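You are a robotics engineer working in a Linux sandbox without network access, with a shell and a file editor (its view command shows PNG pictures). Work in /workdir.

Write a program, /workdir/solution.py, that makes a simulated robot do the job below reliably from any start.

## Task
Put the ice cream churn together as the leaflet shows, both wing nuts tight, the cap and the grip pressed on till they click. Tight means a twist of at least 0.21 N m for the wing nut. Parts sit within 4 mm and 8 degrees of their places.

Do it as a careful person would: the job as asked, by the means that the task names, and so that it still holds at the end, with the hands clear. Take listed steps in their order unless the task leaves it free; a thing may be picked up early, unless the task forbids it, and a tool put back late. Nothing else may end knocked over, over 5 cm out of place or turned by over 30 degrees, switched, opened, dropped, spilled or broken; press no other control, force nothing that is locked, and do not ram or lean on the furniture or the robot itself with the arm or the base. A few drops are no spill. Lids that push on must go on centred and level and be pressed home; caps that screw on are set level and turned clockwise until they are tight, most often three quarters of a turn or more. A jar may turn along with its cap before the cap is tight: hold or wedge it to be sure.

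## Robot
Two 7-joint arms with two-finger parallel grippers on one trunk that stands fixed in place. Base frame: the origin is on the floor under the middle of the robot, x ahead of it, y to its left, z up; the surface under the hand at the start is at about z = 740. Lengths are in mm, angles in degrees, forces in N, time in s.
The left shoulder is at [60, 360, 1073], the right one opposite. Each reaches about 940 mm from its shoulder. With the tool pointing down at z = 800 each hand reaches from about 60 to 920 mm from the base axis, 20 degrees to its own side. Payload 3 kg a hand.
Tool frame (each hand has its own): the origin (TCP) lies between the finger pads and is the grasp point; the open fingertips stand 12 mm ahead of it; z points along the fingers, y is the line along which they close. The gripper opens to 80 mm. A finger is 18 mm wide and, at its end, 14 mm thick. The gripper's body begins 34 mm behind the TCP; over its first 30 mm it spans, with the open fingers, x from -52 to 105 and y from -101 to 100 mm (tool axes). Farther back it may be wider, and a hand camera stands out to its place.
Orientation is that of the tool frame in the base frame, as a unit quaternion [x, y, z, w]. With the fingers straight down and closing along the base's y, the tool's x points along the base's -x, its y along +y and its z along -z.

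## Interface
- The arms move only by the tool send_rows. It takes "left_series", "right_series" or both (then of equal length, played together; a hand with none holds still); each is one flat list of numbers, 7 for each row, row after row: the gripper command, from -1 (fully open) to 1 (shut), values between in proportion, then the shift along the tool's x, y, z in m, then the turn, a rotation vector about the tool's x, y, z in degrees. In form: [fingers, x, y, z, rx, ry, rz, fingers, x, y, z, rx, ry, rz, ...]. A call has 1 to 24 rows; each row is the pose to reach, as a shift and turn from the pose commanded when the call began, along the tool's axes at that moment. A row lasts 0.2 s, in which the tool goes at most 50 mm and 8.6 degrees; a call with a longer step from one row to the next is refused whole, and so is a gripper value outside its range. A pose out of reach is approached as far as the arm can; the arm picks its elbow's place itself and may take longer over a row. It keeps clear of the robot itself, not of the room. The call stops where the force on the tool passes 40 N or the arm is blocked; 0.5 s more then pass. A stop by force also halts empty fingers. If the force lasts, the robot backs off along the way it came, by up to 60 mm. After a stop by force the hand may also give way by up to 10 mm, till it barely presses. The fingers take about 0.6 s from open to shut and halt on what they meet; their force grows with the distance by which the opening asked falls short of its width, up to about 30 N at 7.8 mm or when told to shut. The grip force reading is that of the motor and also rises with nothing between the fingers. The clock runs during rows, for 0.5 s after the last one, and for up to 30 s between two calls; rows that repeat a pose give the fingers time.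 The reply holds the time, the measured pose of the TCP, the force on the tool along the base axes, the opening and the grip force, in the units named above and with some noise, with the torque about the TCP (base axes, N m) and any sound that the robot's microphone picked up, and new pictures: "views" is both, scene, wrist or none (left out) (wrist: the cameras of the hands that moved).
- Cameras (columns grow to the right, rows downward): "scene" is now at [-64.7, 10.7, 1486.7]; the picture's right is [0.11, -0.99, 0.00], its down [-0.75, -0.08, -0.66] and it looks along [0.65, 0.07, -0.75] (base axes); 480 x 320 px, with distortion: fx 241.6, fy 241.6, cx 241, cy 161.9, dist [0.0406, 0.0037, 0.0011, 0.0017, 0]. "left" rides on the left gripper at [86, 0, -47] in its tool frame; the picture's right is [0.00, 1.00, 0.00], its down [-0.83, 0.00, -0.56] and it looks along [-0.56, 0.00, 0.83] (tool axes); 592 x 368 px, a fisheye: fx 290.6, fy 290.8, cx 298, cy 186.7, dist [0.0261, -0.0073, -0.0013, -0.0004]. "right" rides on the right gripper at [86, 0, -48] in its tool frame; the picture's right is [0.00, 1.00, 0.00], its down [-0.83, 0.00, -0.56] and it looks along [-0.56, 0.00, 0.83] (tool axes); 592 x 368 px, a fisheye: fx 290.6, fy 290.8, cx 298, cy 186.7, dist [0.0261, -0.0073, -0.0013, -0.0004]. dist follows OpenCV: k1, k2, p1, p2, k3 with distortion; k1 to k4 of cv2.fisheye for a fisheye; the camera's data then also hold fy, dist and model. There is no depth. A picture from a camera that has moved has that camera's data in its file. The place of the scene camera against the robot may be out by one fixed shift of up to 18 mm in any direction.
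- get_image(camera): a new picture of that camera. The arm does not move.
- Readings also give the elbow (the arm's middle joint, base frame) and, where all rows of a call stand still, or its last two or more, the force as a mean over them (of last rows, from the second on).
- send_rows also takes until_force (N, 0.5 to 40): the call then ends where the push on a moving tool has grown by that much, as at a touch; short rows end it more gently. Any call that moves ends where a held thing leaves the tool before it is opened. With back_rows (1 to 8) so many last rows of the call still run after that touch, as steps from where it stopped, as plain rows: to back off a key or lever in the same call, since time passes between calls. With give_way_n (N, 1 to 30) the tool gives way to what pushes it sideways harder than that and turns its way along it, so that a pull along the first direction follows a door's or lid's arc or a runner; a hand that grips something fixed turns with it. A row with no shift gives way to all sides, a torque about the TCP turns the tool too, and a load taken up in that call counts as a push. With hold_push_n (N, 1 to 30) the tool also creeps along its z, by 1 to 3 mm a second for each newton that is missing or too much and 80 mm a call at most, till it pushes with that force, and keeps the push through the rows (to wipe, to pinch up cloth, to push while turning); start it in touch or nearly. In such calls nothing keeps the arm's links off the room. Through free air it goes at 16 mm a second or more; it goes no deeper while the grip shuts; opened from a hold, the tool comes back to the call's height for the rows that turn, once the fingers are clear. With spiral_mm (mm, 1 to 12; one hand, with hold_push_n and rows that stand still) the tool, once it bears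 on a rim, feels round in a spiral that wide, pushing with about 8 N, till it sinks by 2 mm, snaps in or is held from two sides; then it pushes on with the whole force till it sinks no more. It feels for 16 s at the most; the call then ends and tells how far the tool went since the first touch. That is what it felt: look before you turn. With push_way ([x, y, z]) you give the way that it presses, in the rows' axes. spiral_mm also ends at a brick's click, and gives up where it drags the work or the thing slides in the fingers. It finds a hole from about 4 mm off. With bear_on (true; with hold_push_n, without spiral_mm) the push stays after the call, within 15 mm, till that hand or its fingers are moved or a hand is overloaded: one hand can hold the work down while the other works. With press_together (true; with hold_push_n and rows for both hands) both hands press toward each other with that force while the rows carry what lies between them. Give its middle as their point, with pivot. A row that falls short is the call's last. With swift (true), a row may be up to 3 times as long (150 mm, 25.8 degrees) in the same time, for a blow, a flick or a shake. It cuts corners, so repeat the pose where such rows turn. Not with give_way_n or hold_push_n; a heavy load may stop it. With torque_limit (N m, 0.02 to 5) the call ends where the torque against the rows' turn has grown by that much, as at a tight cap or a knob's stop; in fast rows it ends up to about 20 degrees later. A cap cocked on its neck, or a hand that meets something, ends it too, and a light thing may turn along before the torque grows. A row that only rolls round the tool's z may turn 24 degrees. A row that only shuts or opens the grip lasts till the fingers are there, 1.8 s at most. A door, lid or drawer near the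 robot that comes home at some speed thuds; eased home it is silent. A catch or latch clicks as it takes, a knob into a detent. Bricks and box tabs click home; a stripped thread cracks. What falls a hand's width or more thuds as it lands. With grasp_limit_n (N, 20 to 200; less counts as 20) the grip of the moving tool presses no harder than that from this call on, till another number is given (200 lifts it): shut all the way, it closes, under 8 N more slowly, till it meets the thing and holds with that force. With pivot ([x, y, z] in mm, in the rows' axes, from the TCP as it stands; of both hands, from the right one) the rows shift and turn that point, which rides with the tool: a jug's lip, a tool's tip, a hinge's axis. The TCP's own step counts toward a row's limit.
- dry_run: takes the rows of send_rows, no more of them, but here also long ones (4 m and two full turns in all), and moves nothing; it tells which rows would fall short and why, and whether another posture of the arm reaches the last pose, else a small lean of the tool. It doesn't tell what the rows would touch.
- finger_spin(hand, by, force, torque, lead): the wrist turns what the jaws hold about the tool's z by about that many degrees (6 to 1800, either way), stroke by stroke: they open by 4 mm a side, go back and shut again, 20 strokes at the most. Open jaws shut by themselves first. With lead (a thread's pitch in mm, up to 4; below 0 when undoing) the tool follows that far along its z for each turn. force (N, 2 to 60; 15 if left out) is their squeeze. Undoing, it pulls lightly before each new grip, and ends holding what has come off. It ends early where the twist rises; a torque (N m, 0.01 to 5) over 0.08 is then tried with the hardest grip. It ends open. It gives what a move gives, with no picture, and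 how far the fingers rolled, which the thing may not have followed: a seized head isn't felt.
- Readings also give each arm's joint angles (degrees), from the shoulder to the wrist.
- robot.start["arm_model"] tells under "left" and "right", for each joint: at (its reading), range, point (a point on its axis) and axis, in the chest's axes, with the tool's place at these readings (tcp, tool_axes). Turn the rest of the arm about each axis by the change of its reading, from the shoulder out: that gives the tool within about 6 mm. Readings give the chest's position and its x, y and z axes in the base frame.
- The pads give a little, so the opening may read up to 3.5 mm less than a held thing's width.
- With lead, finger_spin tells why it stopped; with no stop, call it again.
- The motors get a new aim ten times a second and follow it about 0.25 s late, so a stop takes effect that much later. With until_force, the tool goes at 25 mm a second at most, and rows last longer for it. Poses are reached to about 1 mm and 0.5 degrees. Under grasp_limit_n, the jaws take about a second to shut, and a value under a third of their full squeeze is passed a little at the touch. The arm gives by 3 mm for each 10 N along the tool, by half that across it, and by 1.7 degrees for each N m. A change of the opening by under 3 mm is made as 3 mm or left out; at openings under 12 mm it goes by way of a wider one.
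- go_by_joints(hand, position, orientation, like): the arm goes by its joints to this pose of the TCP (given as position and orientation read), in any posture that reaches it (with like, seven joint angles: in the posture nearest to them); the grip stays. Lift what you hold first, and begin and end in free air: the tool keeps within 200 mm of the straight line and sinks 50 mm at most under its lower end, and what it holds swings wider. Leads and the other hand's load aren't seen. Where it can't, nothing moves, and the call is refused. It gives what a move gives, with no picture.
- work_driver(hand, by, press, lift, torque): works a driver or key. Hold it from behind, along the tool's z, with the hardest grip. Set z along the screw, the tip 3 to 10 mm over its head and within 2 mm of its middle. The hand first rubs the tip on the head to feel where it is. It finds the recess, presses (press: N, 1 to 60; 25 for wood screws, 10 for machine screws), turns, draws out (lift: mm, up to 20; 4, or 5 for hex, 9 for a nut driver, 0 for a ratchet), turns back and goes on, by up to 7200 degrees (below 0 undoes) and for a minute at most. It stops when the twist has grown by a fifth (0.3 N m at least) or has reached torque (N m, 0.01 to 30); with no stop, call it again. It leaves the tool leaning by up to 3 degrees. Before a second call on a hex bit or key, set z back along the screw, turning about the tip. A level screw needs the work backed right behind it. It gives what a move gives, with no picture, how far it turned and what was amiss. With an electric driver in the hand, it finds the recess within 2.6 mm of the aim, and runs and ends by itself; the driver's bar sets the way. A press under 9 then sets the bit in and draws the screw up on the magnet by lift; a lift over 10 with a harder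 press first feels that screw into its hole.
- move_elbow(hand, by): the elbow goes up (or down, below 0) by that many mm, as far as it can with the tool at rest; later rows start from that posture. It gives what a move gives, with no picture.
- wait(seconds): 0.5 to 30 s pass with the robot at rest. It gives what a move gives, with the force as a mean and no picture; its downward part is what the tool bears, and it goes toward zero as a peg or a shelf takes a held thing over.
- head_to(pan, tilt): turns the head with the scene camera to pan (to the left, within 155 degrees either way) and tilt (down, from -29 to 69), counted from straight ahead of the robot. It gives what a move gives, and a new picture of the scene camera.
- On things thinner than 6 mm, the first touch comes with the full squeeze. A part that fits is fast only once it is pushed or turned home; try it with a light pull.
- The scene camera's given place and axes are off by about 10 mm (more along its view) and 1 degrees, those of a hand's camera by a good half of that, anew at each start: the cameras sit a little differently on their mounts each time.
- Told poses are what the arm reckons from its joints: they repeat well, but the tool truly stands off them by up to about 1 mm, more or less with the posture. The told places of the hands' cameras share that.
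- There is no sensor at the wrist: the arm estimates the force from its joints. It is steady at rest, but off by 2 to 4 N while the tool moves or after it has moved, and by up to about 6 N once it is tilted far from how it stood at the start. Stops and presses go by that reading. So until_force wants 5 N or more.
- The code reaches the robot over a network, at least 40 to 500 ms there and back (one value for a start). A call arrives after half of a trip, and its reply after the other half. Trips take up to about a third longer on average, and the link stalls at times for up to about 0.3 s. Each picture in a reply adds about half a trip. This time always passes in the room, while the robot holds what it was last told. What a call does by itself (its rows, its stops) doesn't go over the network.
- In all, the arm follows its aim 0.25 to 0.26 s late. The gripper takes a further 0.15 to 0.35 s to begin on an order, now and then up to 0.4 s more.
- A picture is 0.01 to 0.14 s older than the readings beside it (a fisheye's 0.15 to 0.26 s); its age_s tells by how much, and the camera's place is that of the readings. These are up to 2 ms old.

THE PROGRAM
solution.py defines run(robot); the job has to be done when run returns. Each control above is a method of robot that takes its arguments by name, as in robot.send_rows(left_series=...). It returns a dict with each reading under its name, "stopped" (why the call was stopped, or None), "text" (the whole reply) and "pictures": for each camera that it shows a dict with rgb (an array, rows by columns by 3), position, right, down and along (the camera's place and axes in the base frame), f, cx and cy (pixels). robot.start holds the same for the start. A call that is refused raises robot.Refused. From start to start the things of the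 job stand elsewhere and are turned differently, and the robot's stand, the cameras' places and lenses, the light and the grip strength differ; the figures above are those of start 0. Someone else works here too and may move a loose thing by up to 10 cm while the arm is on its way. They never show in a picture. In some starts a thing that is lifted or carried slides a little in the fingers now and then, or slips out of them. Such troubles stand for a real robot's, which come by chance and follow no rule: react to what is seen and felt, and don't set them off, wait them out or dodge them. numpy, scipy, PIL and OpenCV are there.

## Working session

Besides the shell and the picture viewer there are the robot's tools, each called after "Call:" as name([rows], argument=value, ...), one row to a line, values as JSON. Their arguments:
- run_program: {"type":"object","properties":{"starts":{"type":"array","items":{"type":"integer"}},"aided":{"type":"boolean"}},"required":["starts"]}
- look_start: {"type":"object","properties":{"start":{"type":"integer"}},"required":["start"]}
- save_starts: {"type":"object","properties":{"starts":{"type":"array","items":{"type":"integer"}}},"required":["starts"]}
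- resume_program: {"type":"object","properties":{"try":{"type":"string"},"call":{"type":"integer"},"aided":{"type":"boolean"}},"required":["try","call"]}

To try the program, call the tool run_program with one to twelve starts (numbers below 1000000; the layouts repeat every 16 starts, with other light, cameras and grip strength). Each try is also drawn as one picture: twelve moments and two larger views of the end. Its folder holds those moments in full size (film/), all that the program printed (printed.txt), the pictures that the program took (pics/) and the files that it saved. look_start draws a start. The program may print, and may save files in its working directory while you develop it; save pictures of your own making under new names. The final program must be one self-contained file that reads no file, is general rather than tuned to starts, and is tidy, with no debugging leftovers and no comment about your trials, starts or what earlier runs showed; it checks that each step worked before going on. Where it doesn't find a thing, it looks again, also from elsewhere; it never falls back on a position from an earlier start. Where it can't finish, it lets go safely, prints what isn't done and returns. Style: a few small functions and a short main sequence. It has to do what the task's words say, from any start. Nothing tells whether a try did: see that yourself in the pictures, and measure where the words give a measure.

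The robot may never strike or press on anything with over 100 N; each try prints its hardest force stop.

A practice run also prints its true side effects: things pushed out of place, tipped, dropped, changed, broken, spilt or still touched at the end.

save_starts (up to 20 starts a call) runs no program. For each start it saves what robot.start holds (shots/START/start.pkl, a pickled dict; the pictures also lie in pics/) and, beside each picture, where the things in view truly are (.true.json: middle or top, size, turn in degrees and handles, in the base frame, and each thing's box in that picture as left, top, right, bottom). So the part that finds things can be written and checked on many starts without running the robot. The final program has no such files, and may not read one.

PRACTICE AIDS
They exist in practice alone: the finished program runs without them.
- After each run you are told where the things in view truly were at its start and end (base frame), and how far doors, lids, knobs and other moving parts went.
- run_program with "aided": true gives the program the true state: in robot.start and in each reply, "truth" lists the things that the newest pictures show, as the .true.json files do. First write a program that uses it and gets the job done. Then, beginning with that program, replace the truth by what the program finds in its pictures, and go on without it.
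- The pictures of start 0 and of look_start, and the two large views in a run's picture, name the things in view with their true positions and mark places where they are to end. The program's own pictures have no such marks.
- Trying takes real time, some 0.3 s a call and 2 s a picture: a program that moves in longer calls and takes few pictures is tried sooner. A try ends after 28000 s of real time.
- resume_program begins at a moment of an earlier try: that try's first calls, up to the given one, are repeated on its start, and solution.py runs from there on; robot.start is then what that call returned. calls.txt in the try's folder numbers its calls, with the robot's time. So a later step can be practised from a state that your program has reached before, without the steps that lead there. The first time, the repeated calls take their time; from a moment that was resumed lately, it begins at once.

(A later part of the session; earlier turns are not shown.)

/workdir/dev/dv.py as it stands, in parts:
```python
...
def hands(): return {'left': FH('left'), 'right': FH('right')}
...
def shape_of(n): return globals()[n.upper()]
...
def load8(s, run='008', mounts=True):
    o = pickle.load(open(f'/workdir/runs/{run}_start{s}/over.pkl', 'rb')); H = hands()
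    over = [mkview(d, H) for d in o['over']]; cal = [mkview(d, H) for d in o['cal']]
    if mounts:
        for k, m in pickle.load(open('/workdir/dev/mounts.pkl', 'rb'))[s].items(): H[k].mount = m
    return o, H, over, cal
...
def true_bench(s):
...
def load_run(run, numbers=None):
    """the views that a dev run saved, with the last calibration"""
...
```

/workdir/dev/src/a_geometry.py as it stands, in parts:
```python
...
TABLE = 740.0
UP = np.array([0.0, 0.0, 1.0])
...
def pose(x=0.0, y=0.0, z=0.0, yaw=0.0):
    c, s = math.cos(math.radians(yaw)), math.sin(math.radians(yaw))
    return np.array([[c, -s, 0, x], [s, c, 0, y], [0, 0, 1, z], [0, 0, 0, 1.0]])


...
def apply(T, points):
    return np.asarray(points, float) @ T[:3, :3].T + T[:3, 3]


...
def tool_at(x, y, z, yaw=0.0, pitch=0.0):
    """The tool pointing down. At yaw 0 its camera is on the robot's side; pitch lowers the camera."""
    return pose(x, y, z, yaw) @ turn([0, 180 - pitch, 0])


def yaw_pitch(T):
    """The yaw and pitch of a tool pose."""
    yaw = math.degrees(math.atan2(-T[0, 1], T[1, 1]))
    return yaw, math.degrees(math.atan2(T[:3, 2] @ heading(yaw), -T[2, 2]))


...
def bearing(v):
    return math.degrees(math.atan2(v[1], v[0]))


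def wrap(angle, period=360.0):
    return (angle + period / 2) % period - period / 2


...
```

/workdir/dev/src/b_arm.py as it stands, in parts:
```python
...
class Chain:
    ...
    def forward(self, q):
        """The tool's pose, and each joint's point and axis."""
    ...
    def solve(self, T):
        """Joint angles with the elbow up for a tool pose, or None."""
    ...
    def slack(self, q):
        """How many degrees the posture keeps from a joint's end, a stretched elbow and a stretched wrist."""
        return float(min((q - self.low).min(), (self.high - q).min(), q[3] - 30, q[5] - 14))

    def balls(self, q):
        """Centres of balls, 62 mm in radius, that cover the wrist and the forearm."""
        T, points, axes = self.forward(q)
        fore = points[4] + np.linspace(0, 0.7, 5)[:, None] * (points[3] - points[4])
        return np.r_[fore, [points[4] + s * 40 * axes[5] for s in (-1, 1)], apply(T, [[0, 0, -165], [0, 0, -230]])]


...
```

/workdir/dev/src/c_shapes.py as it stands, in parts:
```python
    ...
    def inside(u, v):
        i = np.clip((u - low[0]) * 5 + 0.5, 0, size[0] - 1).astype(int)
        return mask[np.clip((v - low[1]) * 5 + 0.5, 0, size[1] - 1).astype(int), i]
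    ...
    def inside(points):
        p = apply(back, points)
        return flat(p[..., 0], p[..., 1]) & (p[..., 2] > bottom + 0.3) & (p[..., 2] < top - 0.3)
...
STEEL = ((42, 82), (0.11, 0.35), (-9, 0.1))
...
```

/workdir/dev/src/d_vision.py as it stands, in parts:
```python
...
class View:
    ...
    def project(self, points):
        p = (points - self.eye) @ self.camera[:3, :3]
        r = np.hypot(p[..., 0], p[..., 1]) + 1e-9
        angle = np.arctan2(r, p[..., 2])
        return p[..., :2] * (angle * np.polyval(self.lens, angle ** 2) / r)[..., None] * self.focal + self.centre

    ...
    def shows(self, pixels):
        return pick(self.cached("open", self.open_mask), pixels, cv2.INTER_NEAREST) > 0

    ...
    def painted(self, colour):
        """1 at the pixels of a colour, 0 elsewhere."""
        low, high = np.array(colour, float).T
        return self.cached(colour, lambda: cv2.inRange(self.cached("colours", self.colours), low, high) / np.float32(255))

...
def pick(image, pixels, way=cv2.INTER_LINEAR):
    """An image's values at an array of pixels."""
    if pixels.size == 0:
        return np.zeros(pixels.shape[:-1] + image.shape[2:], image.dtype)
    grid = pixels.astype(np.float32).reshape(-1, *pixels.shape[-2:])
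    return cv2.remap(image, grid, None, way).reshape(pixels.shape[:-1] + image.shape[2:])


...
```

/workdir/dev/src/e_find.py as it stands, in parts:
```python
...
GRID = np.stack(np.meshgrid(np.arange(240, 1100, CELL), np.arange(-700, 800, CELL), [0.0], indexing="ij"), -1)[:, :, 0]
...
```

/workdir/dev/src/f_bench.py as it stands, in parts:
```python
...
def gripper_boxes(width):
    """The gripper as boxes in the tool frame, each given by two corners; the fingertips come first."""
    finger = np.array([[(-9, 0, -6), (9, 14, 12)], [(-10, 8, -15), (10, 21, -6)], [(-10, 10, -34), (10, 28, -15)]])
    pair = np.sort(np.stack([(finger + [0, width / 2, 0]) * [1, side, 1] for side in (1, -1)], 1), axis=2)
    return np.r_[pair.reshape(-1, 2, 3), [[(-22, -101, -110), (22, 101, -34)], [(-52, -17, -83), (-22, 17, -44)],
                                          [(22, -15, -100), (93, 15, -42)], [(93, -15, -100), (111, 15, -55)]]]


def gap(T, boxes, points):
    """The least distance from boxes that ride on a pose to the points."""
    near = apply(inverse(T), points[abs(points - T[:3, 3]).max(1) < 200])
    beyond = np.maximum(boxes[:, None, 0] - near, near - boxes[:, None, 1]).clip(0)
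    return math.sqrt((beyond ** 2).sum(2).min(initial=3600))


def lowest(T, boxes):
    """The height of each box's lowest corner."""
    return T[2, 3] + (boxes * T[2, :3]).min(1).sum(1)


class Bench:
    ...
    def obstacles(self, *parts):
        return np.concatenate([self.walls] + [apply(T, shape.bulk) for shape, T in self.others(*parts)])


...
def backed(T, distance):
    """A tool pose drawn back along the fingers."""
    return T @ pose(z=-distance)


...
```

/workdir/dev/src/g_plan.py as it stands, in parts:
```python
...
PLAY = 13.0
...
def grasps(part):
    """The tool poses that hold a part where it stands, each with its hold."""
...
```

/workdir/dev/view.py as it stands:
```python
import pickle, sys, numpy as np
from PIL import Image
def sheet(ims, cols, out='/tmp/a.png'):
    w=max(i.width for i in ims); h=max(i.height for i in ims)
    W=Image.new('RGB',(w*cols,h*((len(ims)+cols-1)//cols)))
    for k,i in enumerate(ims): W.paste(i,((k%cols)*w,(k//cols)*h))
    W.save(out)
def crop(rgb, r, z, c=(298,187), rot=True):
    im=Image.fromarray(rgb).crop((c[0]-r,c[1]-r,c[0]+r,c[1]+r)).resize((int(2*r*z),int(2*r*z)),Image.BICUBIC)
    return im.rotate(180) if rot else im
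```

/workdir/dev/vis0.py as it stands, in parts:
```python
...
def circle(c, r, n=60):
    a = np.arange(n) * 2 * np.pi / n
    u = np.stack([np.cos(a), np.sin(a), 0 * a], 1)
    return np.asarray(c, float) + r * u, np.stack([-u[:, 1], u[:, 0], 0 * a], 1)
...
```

```bash
cd /workdir/dev; cat > /tmp/t.py <<'E'
import sys; sys.path.insert(0,'/workdir/dev')
from dv import *
ims=[]
for s in range(12):
    b=true_bench(s); o,H,over,cal=load8(s)
    acc=np.zeros(GRID.shape); n=np.zeros(GRID.shape[:2])
    for v in over:
        px=v.project(GRID+740*UP); w=v.shows(px)/np.linalg.norm(GRID+740*UP-v.eye,axis=2)**6*1e15; acc+=pick(v.rgb.astype(np.float32),px)*w[...,None]; n+=w
    im=(acc/(n[...,None]+1e-9)).astype(np.uint8)
    e=b.top.astype(np.uint8); im[(e>cv2.erode(e,np.ones((3,3))))]=(255,255,0)
    for p in b.walls[b.walls[:,2]==740]: im[int((p[0]-240)/4),int((p[1]+700)/4)]=(255,0,255)
    ims.append(Image.fromarray(im[::-1,::-1]))
sheet(ims,3)
E
python3 /tmp/t.py
```

```text
(no output)
```

View /tmp/a.png

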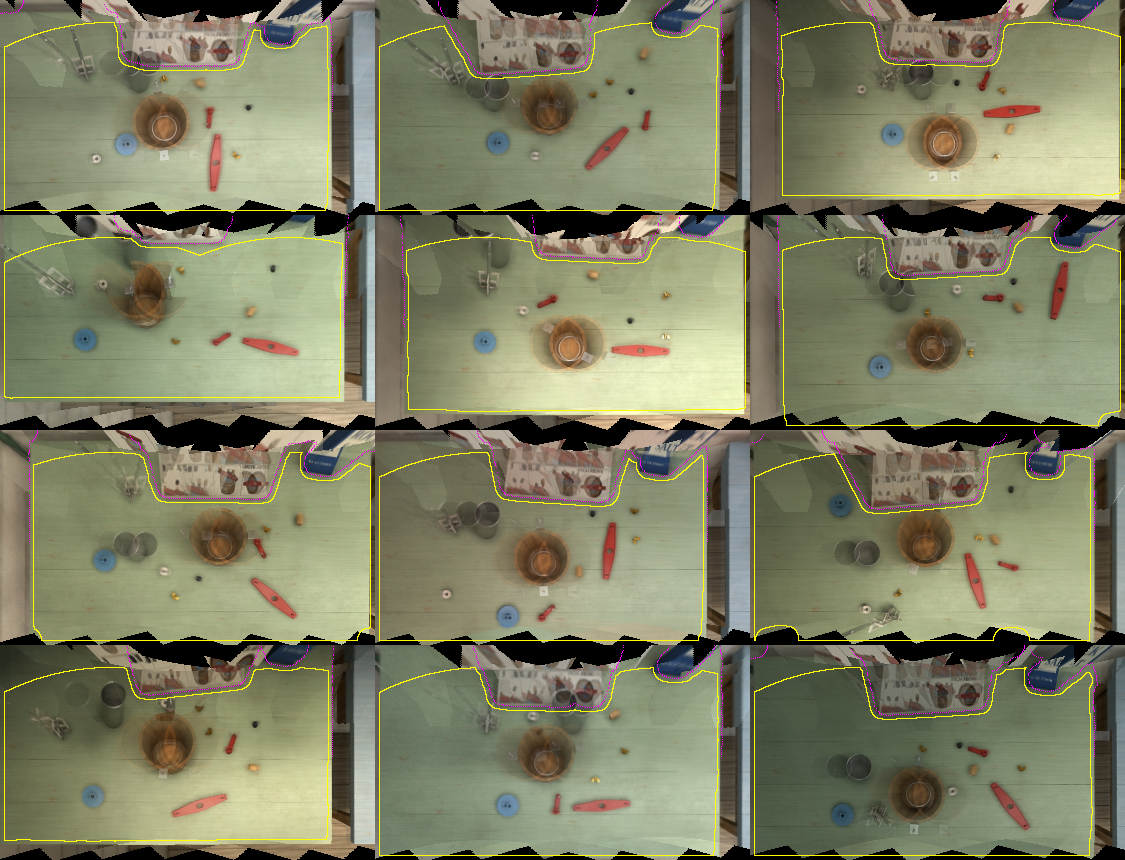

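```bash
cd /workdir/dev; cat > /tmp/t.py <<'E'
import sys; sys.path.insert(0,'/workdir/dev')
from dv import *
b=true_bench(0)
for x,y in ((380,560),(300,490),(260,490),(300,520)):
    h=b.hands[0]; q=h.chain.solve(tool_at(x,y,1100)); print(x,y,q,h.chain.slack(q))
ims=[]
for s,n in ((3,'nuts'),(6,'crank'),(9,'nuts'),(9,'bush')):
    b=true_bench(s); P=getattr(b,n); P=P if n!='nuts' else P[0 if s==3 else 1]
    for p in (b.can,b.dasher,b.lid,b.yoke): p.pose=b.tub.pose@pose(z={'can':14,'dasher':18,'lid':113,'yoke':140}[p.name])
    pts=b.obstacles(P); print(s,n,P.pose[:3,3],bearing(P.pose[:3,0]),'tub',b.tub.pose[:3,3],bearing(b.tub.pose[:3,0]))
    rows=[]
    for T,hold in grasps(P):
        bx=gripper_boxes(hold.width+PLAY); ps=[backed(T,d) for d in (0,25,50,75,100)]
        room=min(gap(t,bx,pts) for t in ps); under=lowest(T,bx)-TABLE
        if under[:2].min()<.5 or under[2:].min()<3.5: continue
        for h in b.hands:
            q=[h.chain.solve(t) for t in (ps[0],ps[-1])]
            if any(a is None for a in q): continue
            rows.append((round(room,1),h.side[0],np.round(yaw_pitch(T)).tolist(),round(min(h.chain.slack(a) for a in q)),round(min(cdist(h.chain.balls(a),pts).min() for a in q)),round(hold.cost),[round(np.linalg.norm(apply(t,[0,0,-250])-h.chain.shoulder)) for t in (ps[0],ps[-1])]))
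    for r in sorted(rows,key=lambda r:-min(r[0]-4,r[3]-8,r[4]-60))[:6]: print('   ',r)
    im=np.full((500,500,3),255,np.uint8); c=P.pose[:3,3]
    for p in pts[np.argsort(pts[:,2])]:
        u=(250-(p[:2]-c[:2])).astype(int); k=int(np.clip((p[2]-740)/280,0,1)*255); cv2.circle(im,(u[1],u[0]),1,(k,0,255-k),-1)
    for p in apply(P.pose,P.shape.bulk): u=(250-(p[:2]-c[:2])).astype(int); cv2.circle(im,(u[1],u[0]),1,(0,160,0),-1)
    ims.append(Image.fromarray(im).resize((350,350)))
sheet(ims,4)
E
python3 /tmp/t.py
```

```text
380 560 [-32.03 -31.62  -0.   145.26   0.    66.37 -32.02] 28.74202791768562
300 490 [-28.47 -54.01  -0.01 158.84   0.    75.18 -28.46] 15.157354291079258
260 490 [-33.06 -62.33  -0.01 162.43   0.    79.9  -33.05] 11.565651153883522
300 520 [-33.72 -50.42  -0.01 157.06   0.    73.36 -33.71] 16.93692407525134
3 nuts [878.87  67.07 747.74] -127.00000000000001 tub [715. 212. 740.] -85.0
    (0.0, 'l', [-150.0, -45.0], 6, 35, 69, [768, 726])
    (0.0, 'l', [-170.0, -45.0], -4, 18, 88, [723, 657])
    (0.0, 'l', [10.0, 30.0], 12, 14, 88, [760, 712])
    (0.0, 'l', [-170.0, -30.0], 12, 14, 88, [760, 712])
    (0.0, 'l', [143.0, -45.0], -21, 9, 0, [701, 626])
    (3.0, 'l', [130.0, -30.0], 0, 8, 63, [762, 715])
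6 crank [ 645.85 -228.78  740.  ] -152.0 tub [624. -81. 740.] -90.0
    (0.0, 'r', [-152.0, 20.0], 18, 65, 0, [685, 715])
    (0.0, 'r', [-152.0, 30.0], 18, 75, 0, [727, 770])
    (0.0, 'r', [28.0, -20.0], 44, 65, 0, [685, 715])
    (0.0, 'r', [28.0, -30.0], 39, 75, 0, [727, 770])
    (0.0, 'r', [178.0, 10.0], 29, 62, 30, [643, 657])
    (0.0, 'r', [178.0, 20.0], 39, 81, 30, [686, 715])
9 nuts [830.21   1.03 747.74] 84.0 tub [650. 118. 740.] 174.0
    (19.0, 'r', [50.0, 30.0], 9, 103, 78, [756, 706])
    (13.4, 'r', [-110.0, -45.0], 6, 84, 64, [757, 710])
    (0.0, 'r', [-6.0, 30.0], 5, 61, 0, [766, 719])
    (0.0, 'r', [174.0, -30.0], 5, 61, 0, [766, 719])
    (0.0, 'r', [-10.0, 30.0], 8, 59, 60, [767, 723])
    (0.0, 'r', [170.0, -30.0], 8, 59, 60, [767, 723])
9 bush [849. 134. 740.] -8.0 tub [650. 118. 740.] 174.0
    (10.9, 'l', [-23.0, 10.0], 13, 63, 0, [784, 766])
    (2.3, 'l', [-38.0, 10.0], 11, 66, 0, [787, 770])
    (2.2, 'l', [157.0, -10.0], 13, 63, 0, [784, 766])
    (0.8, 'l', [172.0, -10.0], 13, 60, 0, [784, 766])
    (0.6, 'l', [-158.0, -10.0], 5, 58, 0, [793, 778])
    (0.0, 'l', [-83.0, 30.0], 12, 103, 0, [786, 770])
```

View /tmp/a.png

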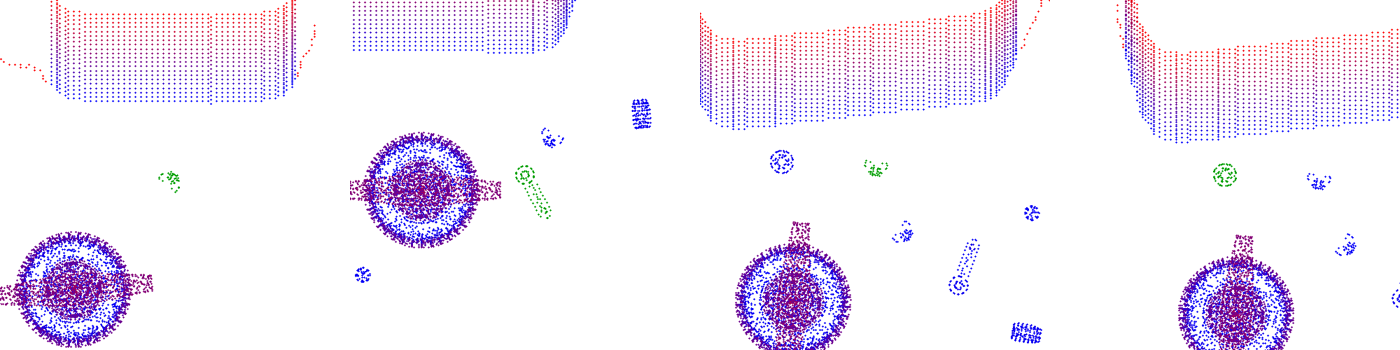

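```bash
cd /workdir/dev; cat > /tmp/t.py <<'E'
import sys; sys.path.insert(0,'/workdir/dev')
from dv import *
b=true_bench(0); print(b.hands[1].chain.low,b.hands[1].chain.high); print(b.hands[1].chain.forward(np.zeros(7))[1].round(), b.hands[1].chain.forward(np.zeros(7))[0][:3,3])
for s,n in ((3,'nuts'),(9,'bush')):
    b=true_bench(s); P=getattr(b,n); P=P if n!='nuts' else P[0 if s==3 else 1]
    for p in (b.can,b.dasher,b.lid,b.yoke): p.pose=b.tub.pose@pose(z={'can':14,'dasher':18,'lid':113,'yoke':140}[p.name])
    pts=b.obstacles(P); c=apply(P.pose,P.shape.middle); rows=[]
    for yaw in range(0,360,10):
      for pitch in range(-75,36,5):
        T=tool_at(c[0],c[1],755,yaw,pitch); bx=gripper_boxes(46); ps=[backed(T,d) for d in (0,25,50,75,100)]
        under=lowest(T,bx)-TABLE
        if under[:2].min()<.5 or under[2:].min()<3.5: continue
        room=min(gap(t,bx,pts) for t in ps)
        if room<3: continue
        for h in b.hands:
            if np.linalg.norm(apply(T,[0,0,-250])-h.chain.shoulder)>830: continue
            q=[h.chain.solve(t) for t in (ps[0],ps[-1])]
            if any(a is None for a in q): continue
            rows.append((round(room,1),h.side[0],yaw,pitch,round(min(h.chain.slack(a) for a in q)),round(min(cdist(h.chain.balls(a),pts).min() for a in q)),round(min(h.chain.balls(a)[:,2].min() for a in q)-740),q[0].round().tolist(),q[1].round().tolist()))
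    for r in sorted(rows,key=lambda r:-min(r[0]-4,r[4]-8,r[5]-60))[:10]: print('   ',r)
    print()
E
python3 /tmp/t.py
```

```text
[-164.  -99. -164.    6. -164.  -33. -209.] [164.  99. 164. 174. 164. 179. 119.]
[[  60. -360. 1073.]
 [  60. -360. 1073.]
 [  60. -360. 1389.]
 [ 143. -360. 1389.]
 [  60. -360. 1773.]
 [  60. -360. 1773.]
 [ -28. -360. 1880.]] [ -27.94 -360.01 1979.88]

    (5.9, 'l', 150, -10, 13, 55, 178, [15.0, 76.0, 1.0, 45.0, 2.0, 49.0, -196.0], [15.0, 58.0, 1.0, 64.0, 2.0, 49.0, -196.0])
    (11.6, 'l', 330, 10, 15, 55, 178, [15.0, 76.0, 1.0, 45.0, 2.0, 49.0, -16.0], [15.0, 58.0, 1.0, 64.0, 3.0, 49.0, -16.0])
    (3.2, 'l', 160, -10, 16, 52, 178, [16.0, 75.0, 0.0, 46.0, 1.0, 49.0, -185.0], [16.0, 57.0, 0.0, 65.0, 1.0, 48.0, -185.0])
    (12.5, 'l', 40, 15, 7, 45, 174, [20.0, 80.0, -4.0, 37.0, -11.0, 56.0, 65.0], [22.0, 61.0, -3.0, 58.0, -13.0, 54.0, 67.0])
    (11.1, 'l', 220, -15, 7, 45, 174, [20.0, 80.0, -4.0, 37.0, -11.0, 55.0, -115.0], [22.0, 61.0, -3.0, 58.0, -13.0, 54.0, -113.0])
    (7.3, 'l', 160, -15, 23, 42, 174, [16.0, 71.0, 0.0, 56.0, 1.0, 38.0, -185.0], [15.0, 53.0, 0.0, 75.0, 1.0, 37.0, -185.0])
    (5.3, 'l', 170, -15, 24, 39, 174, [17.0, 71.0, -1.0, 56.0, -2.0, 38.0, -172.0], [17.0, 53.0, -1.0, 75.0, -2.0, 38.0, -172.0])
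    (4.7, 'l', 40, 20, 15, 35, 170, [21.0, 76.0, -5.0, 45.0, -16.0, 50.0, 70.0], [24.0, 58.0, -5.0, 64.0, -18.0, 50.0, 72.0])
    (4.7, 'l', 220, -20, 15, 35, 170, [21.0, 76.0, -5.0, 45.0, -16.0, 50.0, -110.0], [24.0, 58.0, -5.0, 64.0, -18.0, 50.0, -108.0])
    (7.1, 'l', 170, -20, 14, 26, 170, [17.0, 69.0, -1.0, 63.0, -2.0, 29.0, -171.0], [17.0, 50.0, -1.0, 83.0, -3.0, 28.0, -171.0])
```

```bash
cd /workdir/runs; grep -l "left the tool\|slipped" */log.txt */calls.txt */printed.txt 2>/dev/null; for f in $(grep -l "left the tool\|slipped" */log.txt); do echo == $f; grep -B4 -A1 -m2 "left the tool" $f | cut -c1-200; done; head -5 016_start7/calls.txt; cat 016_start7/printed.txt | head; ls 016_start7 | head -20
```

```text
012_start7/log.txt
013_start7/log.txt
016_start7/log.txt
023_start2/log.txt
012_start7/printed.txt
== 012_start7/log.txt
275 #110    > send_rows None left joints allow a turn about the tool's z of: [260.0, -90.0] F [ 0.3  0.7 -2.5] z 770.30
276 #110   view 42 take
276 #110 measure_load left -> 0.39 [0.54, 0.18, 17.02, 0.55, 0.27, 179.14]
276 #110 take yoke -> True w 43.90
276 #111    > send_rows stopped in row 6 (left hand): the held thing left the tool; the commanded pose is now the measured one left joints allow a turn about the tool's z of: [260.0, -90.0]|heard: thu
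279 #111 sight FAILED the left hand did not arrive (stopped in row 6 (left hand): the held thing left the tool; the commanded pose is now the measured one)
== 013_start7/log.txt
267 #105 v2 agreement -> 0.65
267 #105 v2 approach yoke -> True <611.7 -138.6 740.0 y172.4 l0.0>
272 #108 v3 measure_load left -> 0.66 [-0.0, 0.32, 16.26, -0.34, -0.52, 179.91]
272 #108 v3 take yoke -> True w 43.60
272 #109 v3    > send_rows in row 6 (left hand): the held thing left the tool heard: thud F [ 0.3 -0.2  0.5] z 961.20
274 #109 v3 sight FAILED the yoke slipped out of the fingers
--
289 #115 v6 find_again yoke -> True <615.8 -130.6 739.1 y167.6 l0.0>
293 #117 v7 agreement -> 0.84
297 #119 v8 agreement -> 0.71
297 #119 v8 approach yoke -> True <615.2 -130.5 740.0 y167.7 l0.0>
300 #121 v8    > send_rows in row 3 (left hand): the held thing left the tool  F [ 0.4  0.4 -1.7] z 771.30
301 #121 v8 take FAILED the yoke slipped out of the fingers
== 016_start7/log.txt
112 #38 v16 approach can -> True <699.6 348.9 739.8 y-1.0 l0.0>
116 #41 v17 measure_load left -> 0.77 [1.26, -37.43, 98.67, -0.11, 0.24, -45.0]
116 #41 v17 take can -> True w 4.00
116 #41 v17 fetch can -> Tr(left yp[-42.   0.] w3 goal<560.2 121.1 754.0 y3.5 l0.0>)
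116 #42 v17    > send_rows in row 7 (left hand): the held thing left the tool  F [-0.2  0.3  0. ] z 951.30
119 #42 v17 sight FAILED the can slipped out of the fingers
== 023_start2/log.txt
824 #456 v112 run_down right wing nut -> False 31.70
832 #461 v113 regrip right wing nut -> None <613.7 14.7 893.3 y63.7 l0.0> w 31.70 tub <517.9 16.8 740.5 y178.7 l0.0>
835 #463 v113 run_down right wing nut -> False 31.70
843 #468 v114 regrip right wing nut -> None <614.1 12.1 892.9 y62.4 l0.0> w 31.70 tub <518.3 15.9 740.6 y177.8 l0.0>
845 #470 v114    > send_rows in row 4 (right hand): the held thing left the tool  F [ 0.4  2.4 -1. ] z 912.90
846 #470 v114 run_down right wing nut -> True 12.40
1 3.5 s send_rows
2 5.9 s send_rows
3 7.0 s send_rows
4 9.9 s send_rows
5 11.2 s send_rows
the can was not found
calls.txt
cp_survey.pkl
film
film.png
log.txt
pics
printed.txt
solution.py
v000.pkl
v001.pkl
v002.pkl
v003.pkl
v004.pkl
v005.pkl
v006.pkl
v007.pkl
v008.pkl
v009.pkl
v010.pkl
v011.pkl
```

```bash
cd /workdir/dev; cat > /tmp/t.py <<'E'
import sys; sys.path.insert(0,'/workdir/dev')
from dv import *
from scipy.spatial import ConvexHull
rng=np.random.default_rng(0)
for n in 'can dasher lid yoke nut bush crank cap grip'.split():
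    S=shape_of(n); c=rng.uniform(S.low,S.high,(400000,3)); com=c[S.inside(c)].mean(0)
    P=S.points[ConvexHull(S.points).vertices]-com
    D=rng.normal(size=(600,3)); D/=np.linalg.norm(D,axis=1)[:,None]
    h=lambda D:(D@P.T).max(-1)
    for step in [0.06]*80+[0.03]*30+[0.01]*30:
        C=D[:,None]+step*rng.normal(size=(len(D),12,3)); C[:,0]=D; C/=np.linalg.norm(C,axis=2)[...,None]; D=C[np.arange(len(D)),h(C).argmin(1)]
    tilt=np.degrees(np.arccos(-D[:,2])); spin=(-90-np.degrees(np.arctan2(D[:,1],D[:,0])))
    spin=spin%S.period if S.period else spin*0; spin[(tilt<3)|(tilt>177)]=0
    cl=[]
    for t,s,hh in zip(tilt,spin,h(D)):
        for k in cl:
            if abs(k[0]-t)<5 and abs(wrap(k[1]-s,S.period or 360))<8: k[2]+=1; break
        else: cl.append([t,s,1,hh])
    print(n,com.round(1),[(round(t),round(s),'%d%%'%(k/6),round(hh,1)) for t,s,k,hh in sorted(cl,key=lambda k:-k[2]) if k>5])
E
python3 /tmp/t.py
```

```text
can [ 0.1 -0.  42.6] [(90, 0, '79%', np.float64(39.9)), (0, 0, '13%', np.float64(42.6)), (180, 0, '7%', np.float64(62.4))]
dasher [ 0.   0.  58.2] [(90, 45, '94%', np.float64(26.2)), (0, 0, '5%', np.float64(58.2))]
lid [0.1 0.1 6.7] [(0, 0, '53%', np.float64(6.7)), (180, 0, '46%', np.float64(17.3))]
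yoke [-0.2  0.   6. ] [(0, 0, '41%', np.float64(6.0)), (180, 0, '39%', np.float64(6.0)), (90, 0, '19%', np.float64(22.0))]
nut [-0.1  0.   7.7] [(98, 176, '34%', np.float64(6.7)), (98, 14, '23%', np.float64(6.8)), (0, 0, '21%', np.float64(7.7)), (98, 166, '19%', np.float64(6.7)), (180, 0, '1%', np.float64(12.3))]
bush [-0.  -0.  13.2] [(63, 0, '61%', np.float64(14.8)), (180, 0, '29%', np.float64(6.8)), (0, 0, '8%', np.float64(13.2))]
crank [22.6  0.   7.8] [(90, 184, '32%', np.float64(11.3)), (90, 356, '32%', np.float64(11.4)), (0, 0, '29%', np.float64(7.8)), (164, 89, '6%', np.float64(19.8))]
cap [-0.  -0.   7.8] [(90, 0, '52%', np.float64(10.0)), (0, 0, '21%', np.float64(7.8)), (135, 0, '18%', np.float64(10.7)), (180, 0, '8%', np.float64(9.2))]
grip [-0.  -0.  21.9] [(90, 0, '89%', np.float64(12.5)), (180, 0, '5%', np.float64(18.1)), (0, 0, '5%', np.float64(21.9))]
```

```bash
cd /workdir/dev; tail -5 ../runs/016_start7/log.txt | cut -c1-200; cat > /tmp/t.py <<'E'
import sys; sys.path.insert(0,'/workdir/dev')
from dv import *
V,H,b=load_run('016_start7',set(range(17,24))); ims=[]
for k in (18,19):
    v=V[k]; ims.append(Image.fromarray(v.rgb).rotate(180)); ims.append(Image.fromarray((v.painted(STEEL)*255).astype(np.uint8)).convert('RGB').rotate(180))
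sheet(ims,2)
E
python3 /tmp/t.py
```

```text
160 #59 v24    > send_rows  left hand out of reach, approached as far as the arm can: row 11 (row 11: the arm is stretched; short by 18.0 mm and 4.0 degrees) F [0.6 1.3 1. ] z 1099.50
163 #60 v24    > send_rows  left hand out of reach, approached as far as the arm can: row 3 (row 3: the arm is stretched; short by 33.0 mm and 7.0 degrees) F [0.1 1.6 1.1] z 1099.30
201 #75 v29    > send_rows  right hand out of reach, approached as far as the arm can: row 11 (row 11: the arm is stretched; short by 14.0 mm and 3.0 degrees) F [-0.4 -0.2 -0.6] z 1099.40
204 #76 v29    > send_rows  right hand out of reach, approached as far as the arm can: row 3 (row 3: the arm is stretched; short by 11.0 mm and 2.0 degrees) F [ 0.4 -0.8 -1.5] z 1098.60
225 #83 v31 find FAILED the can was not found
```

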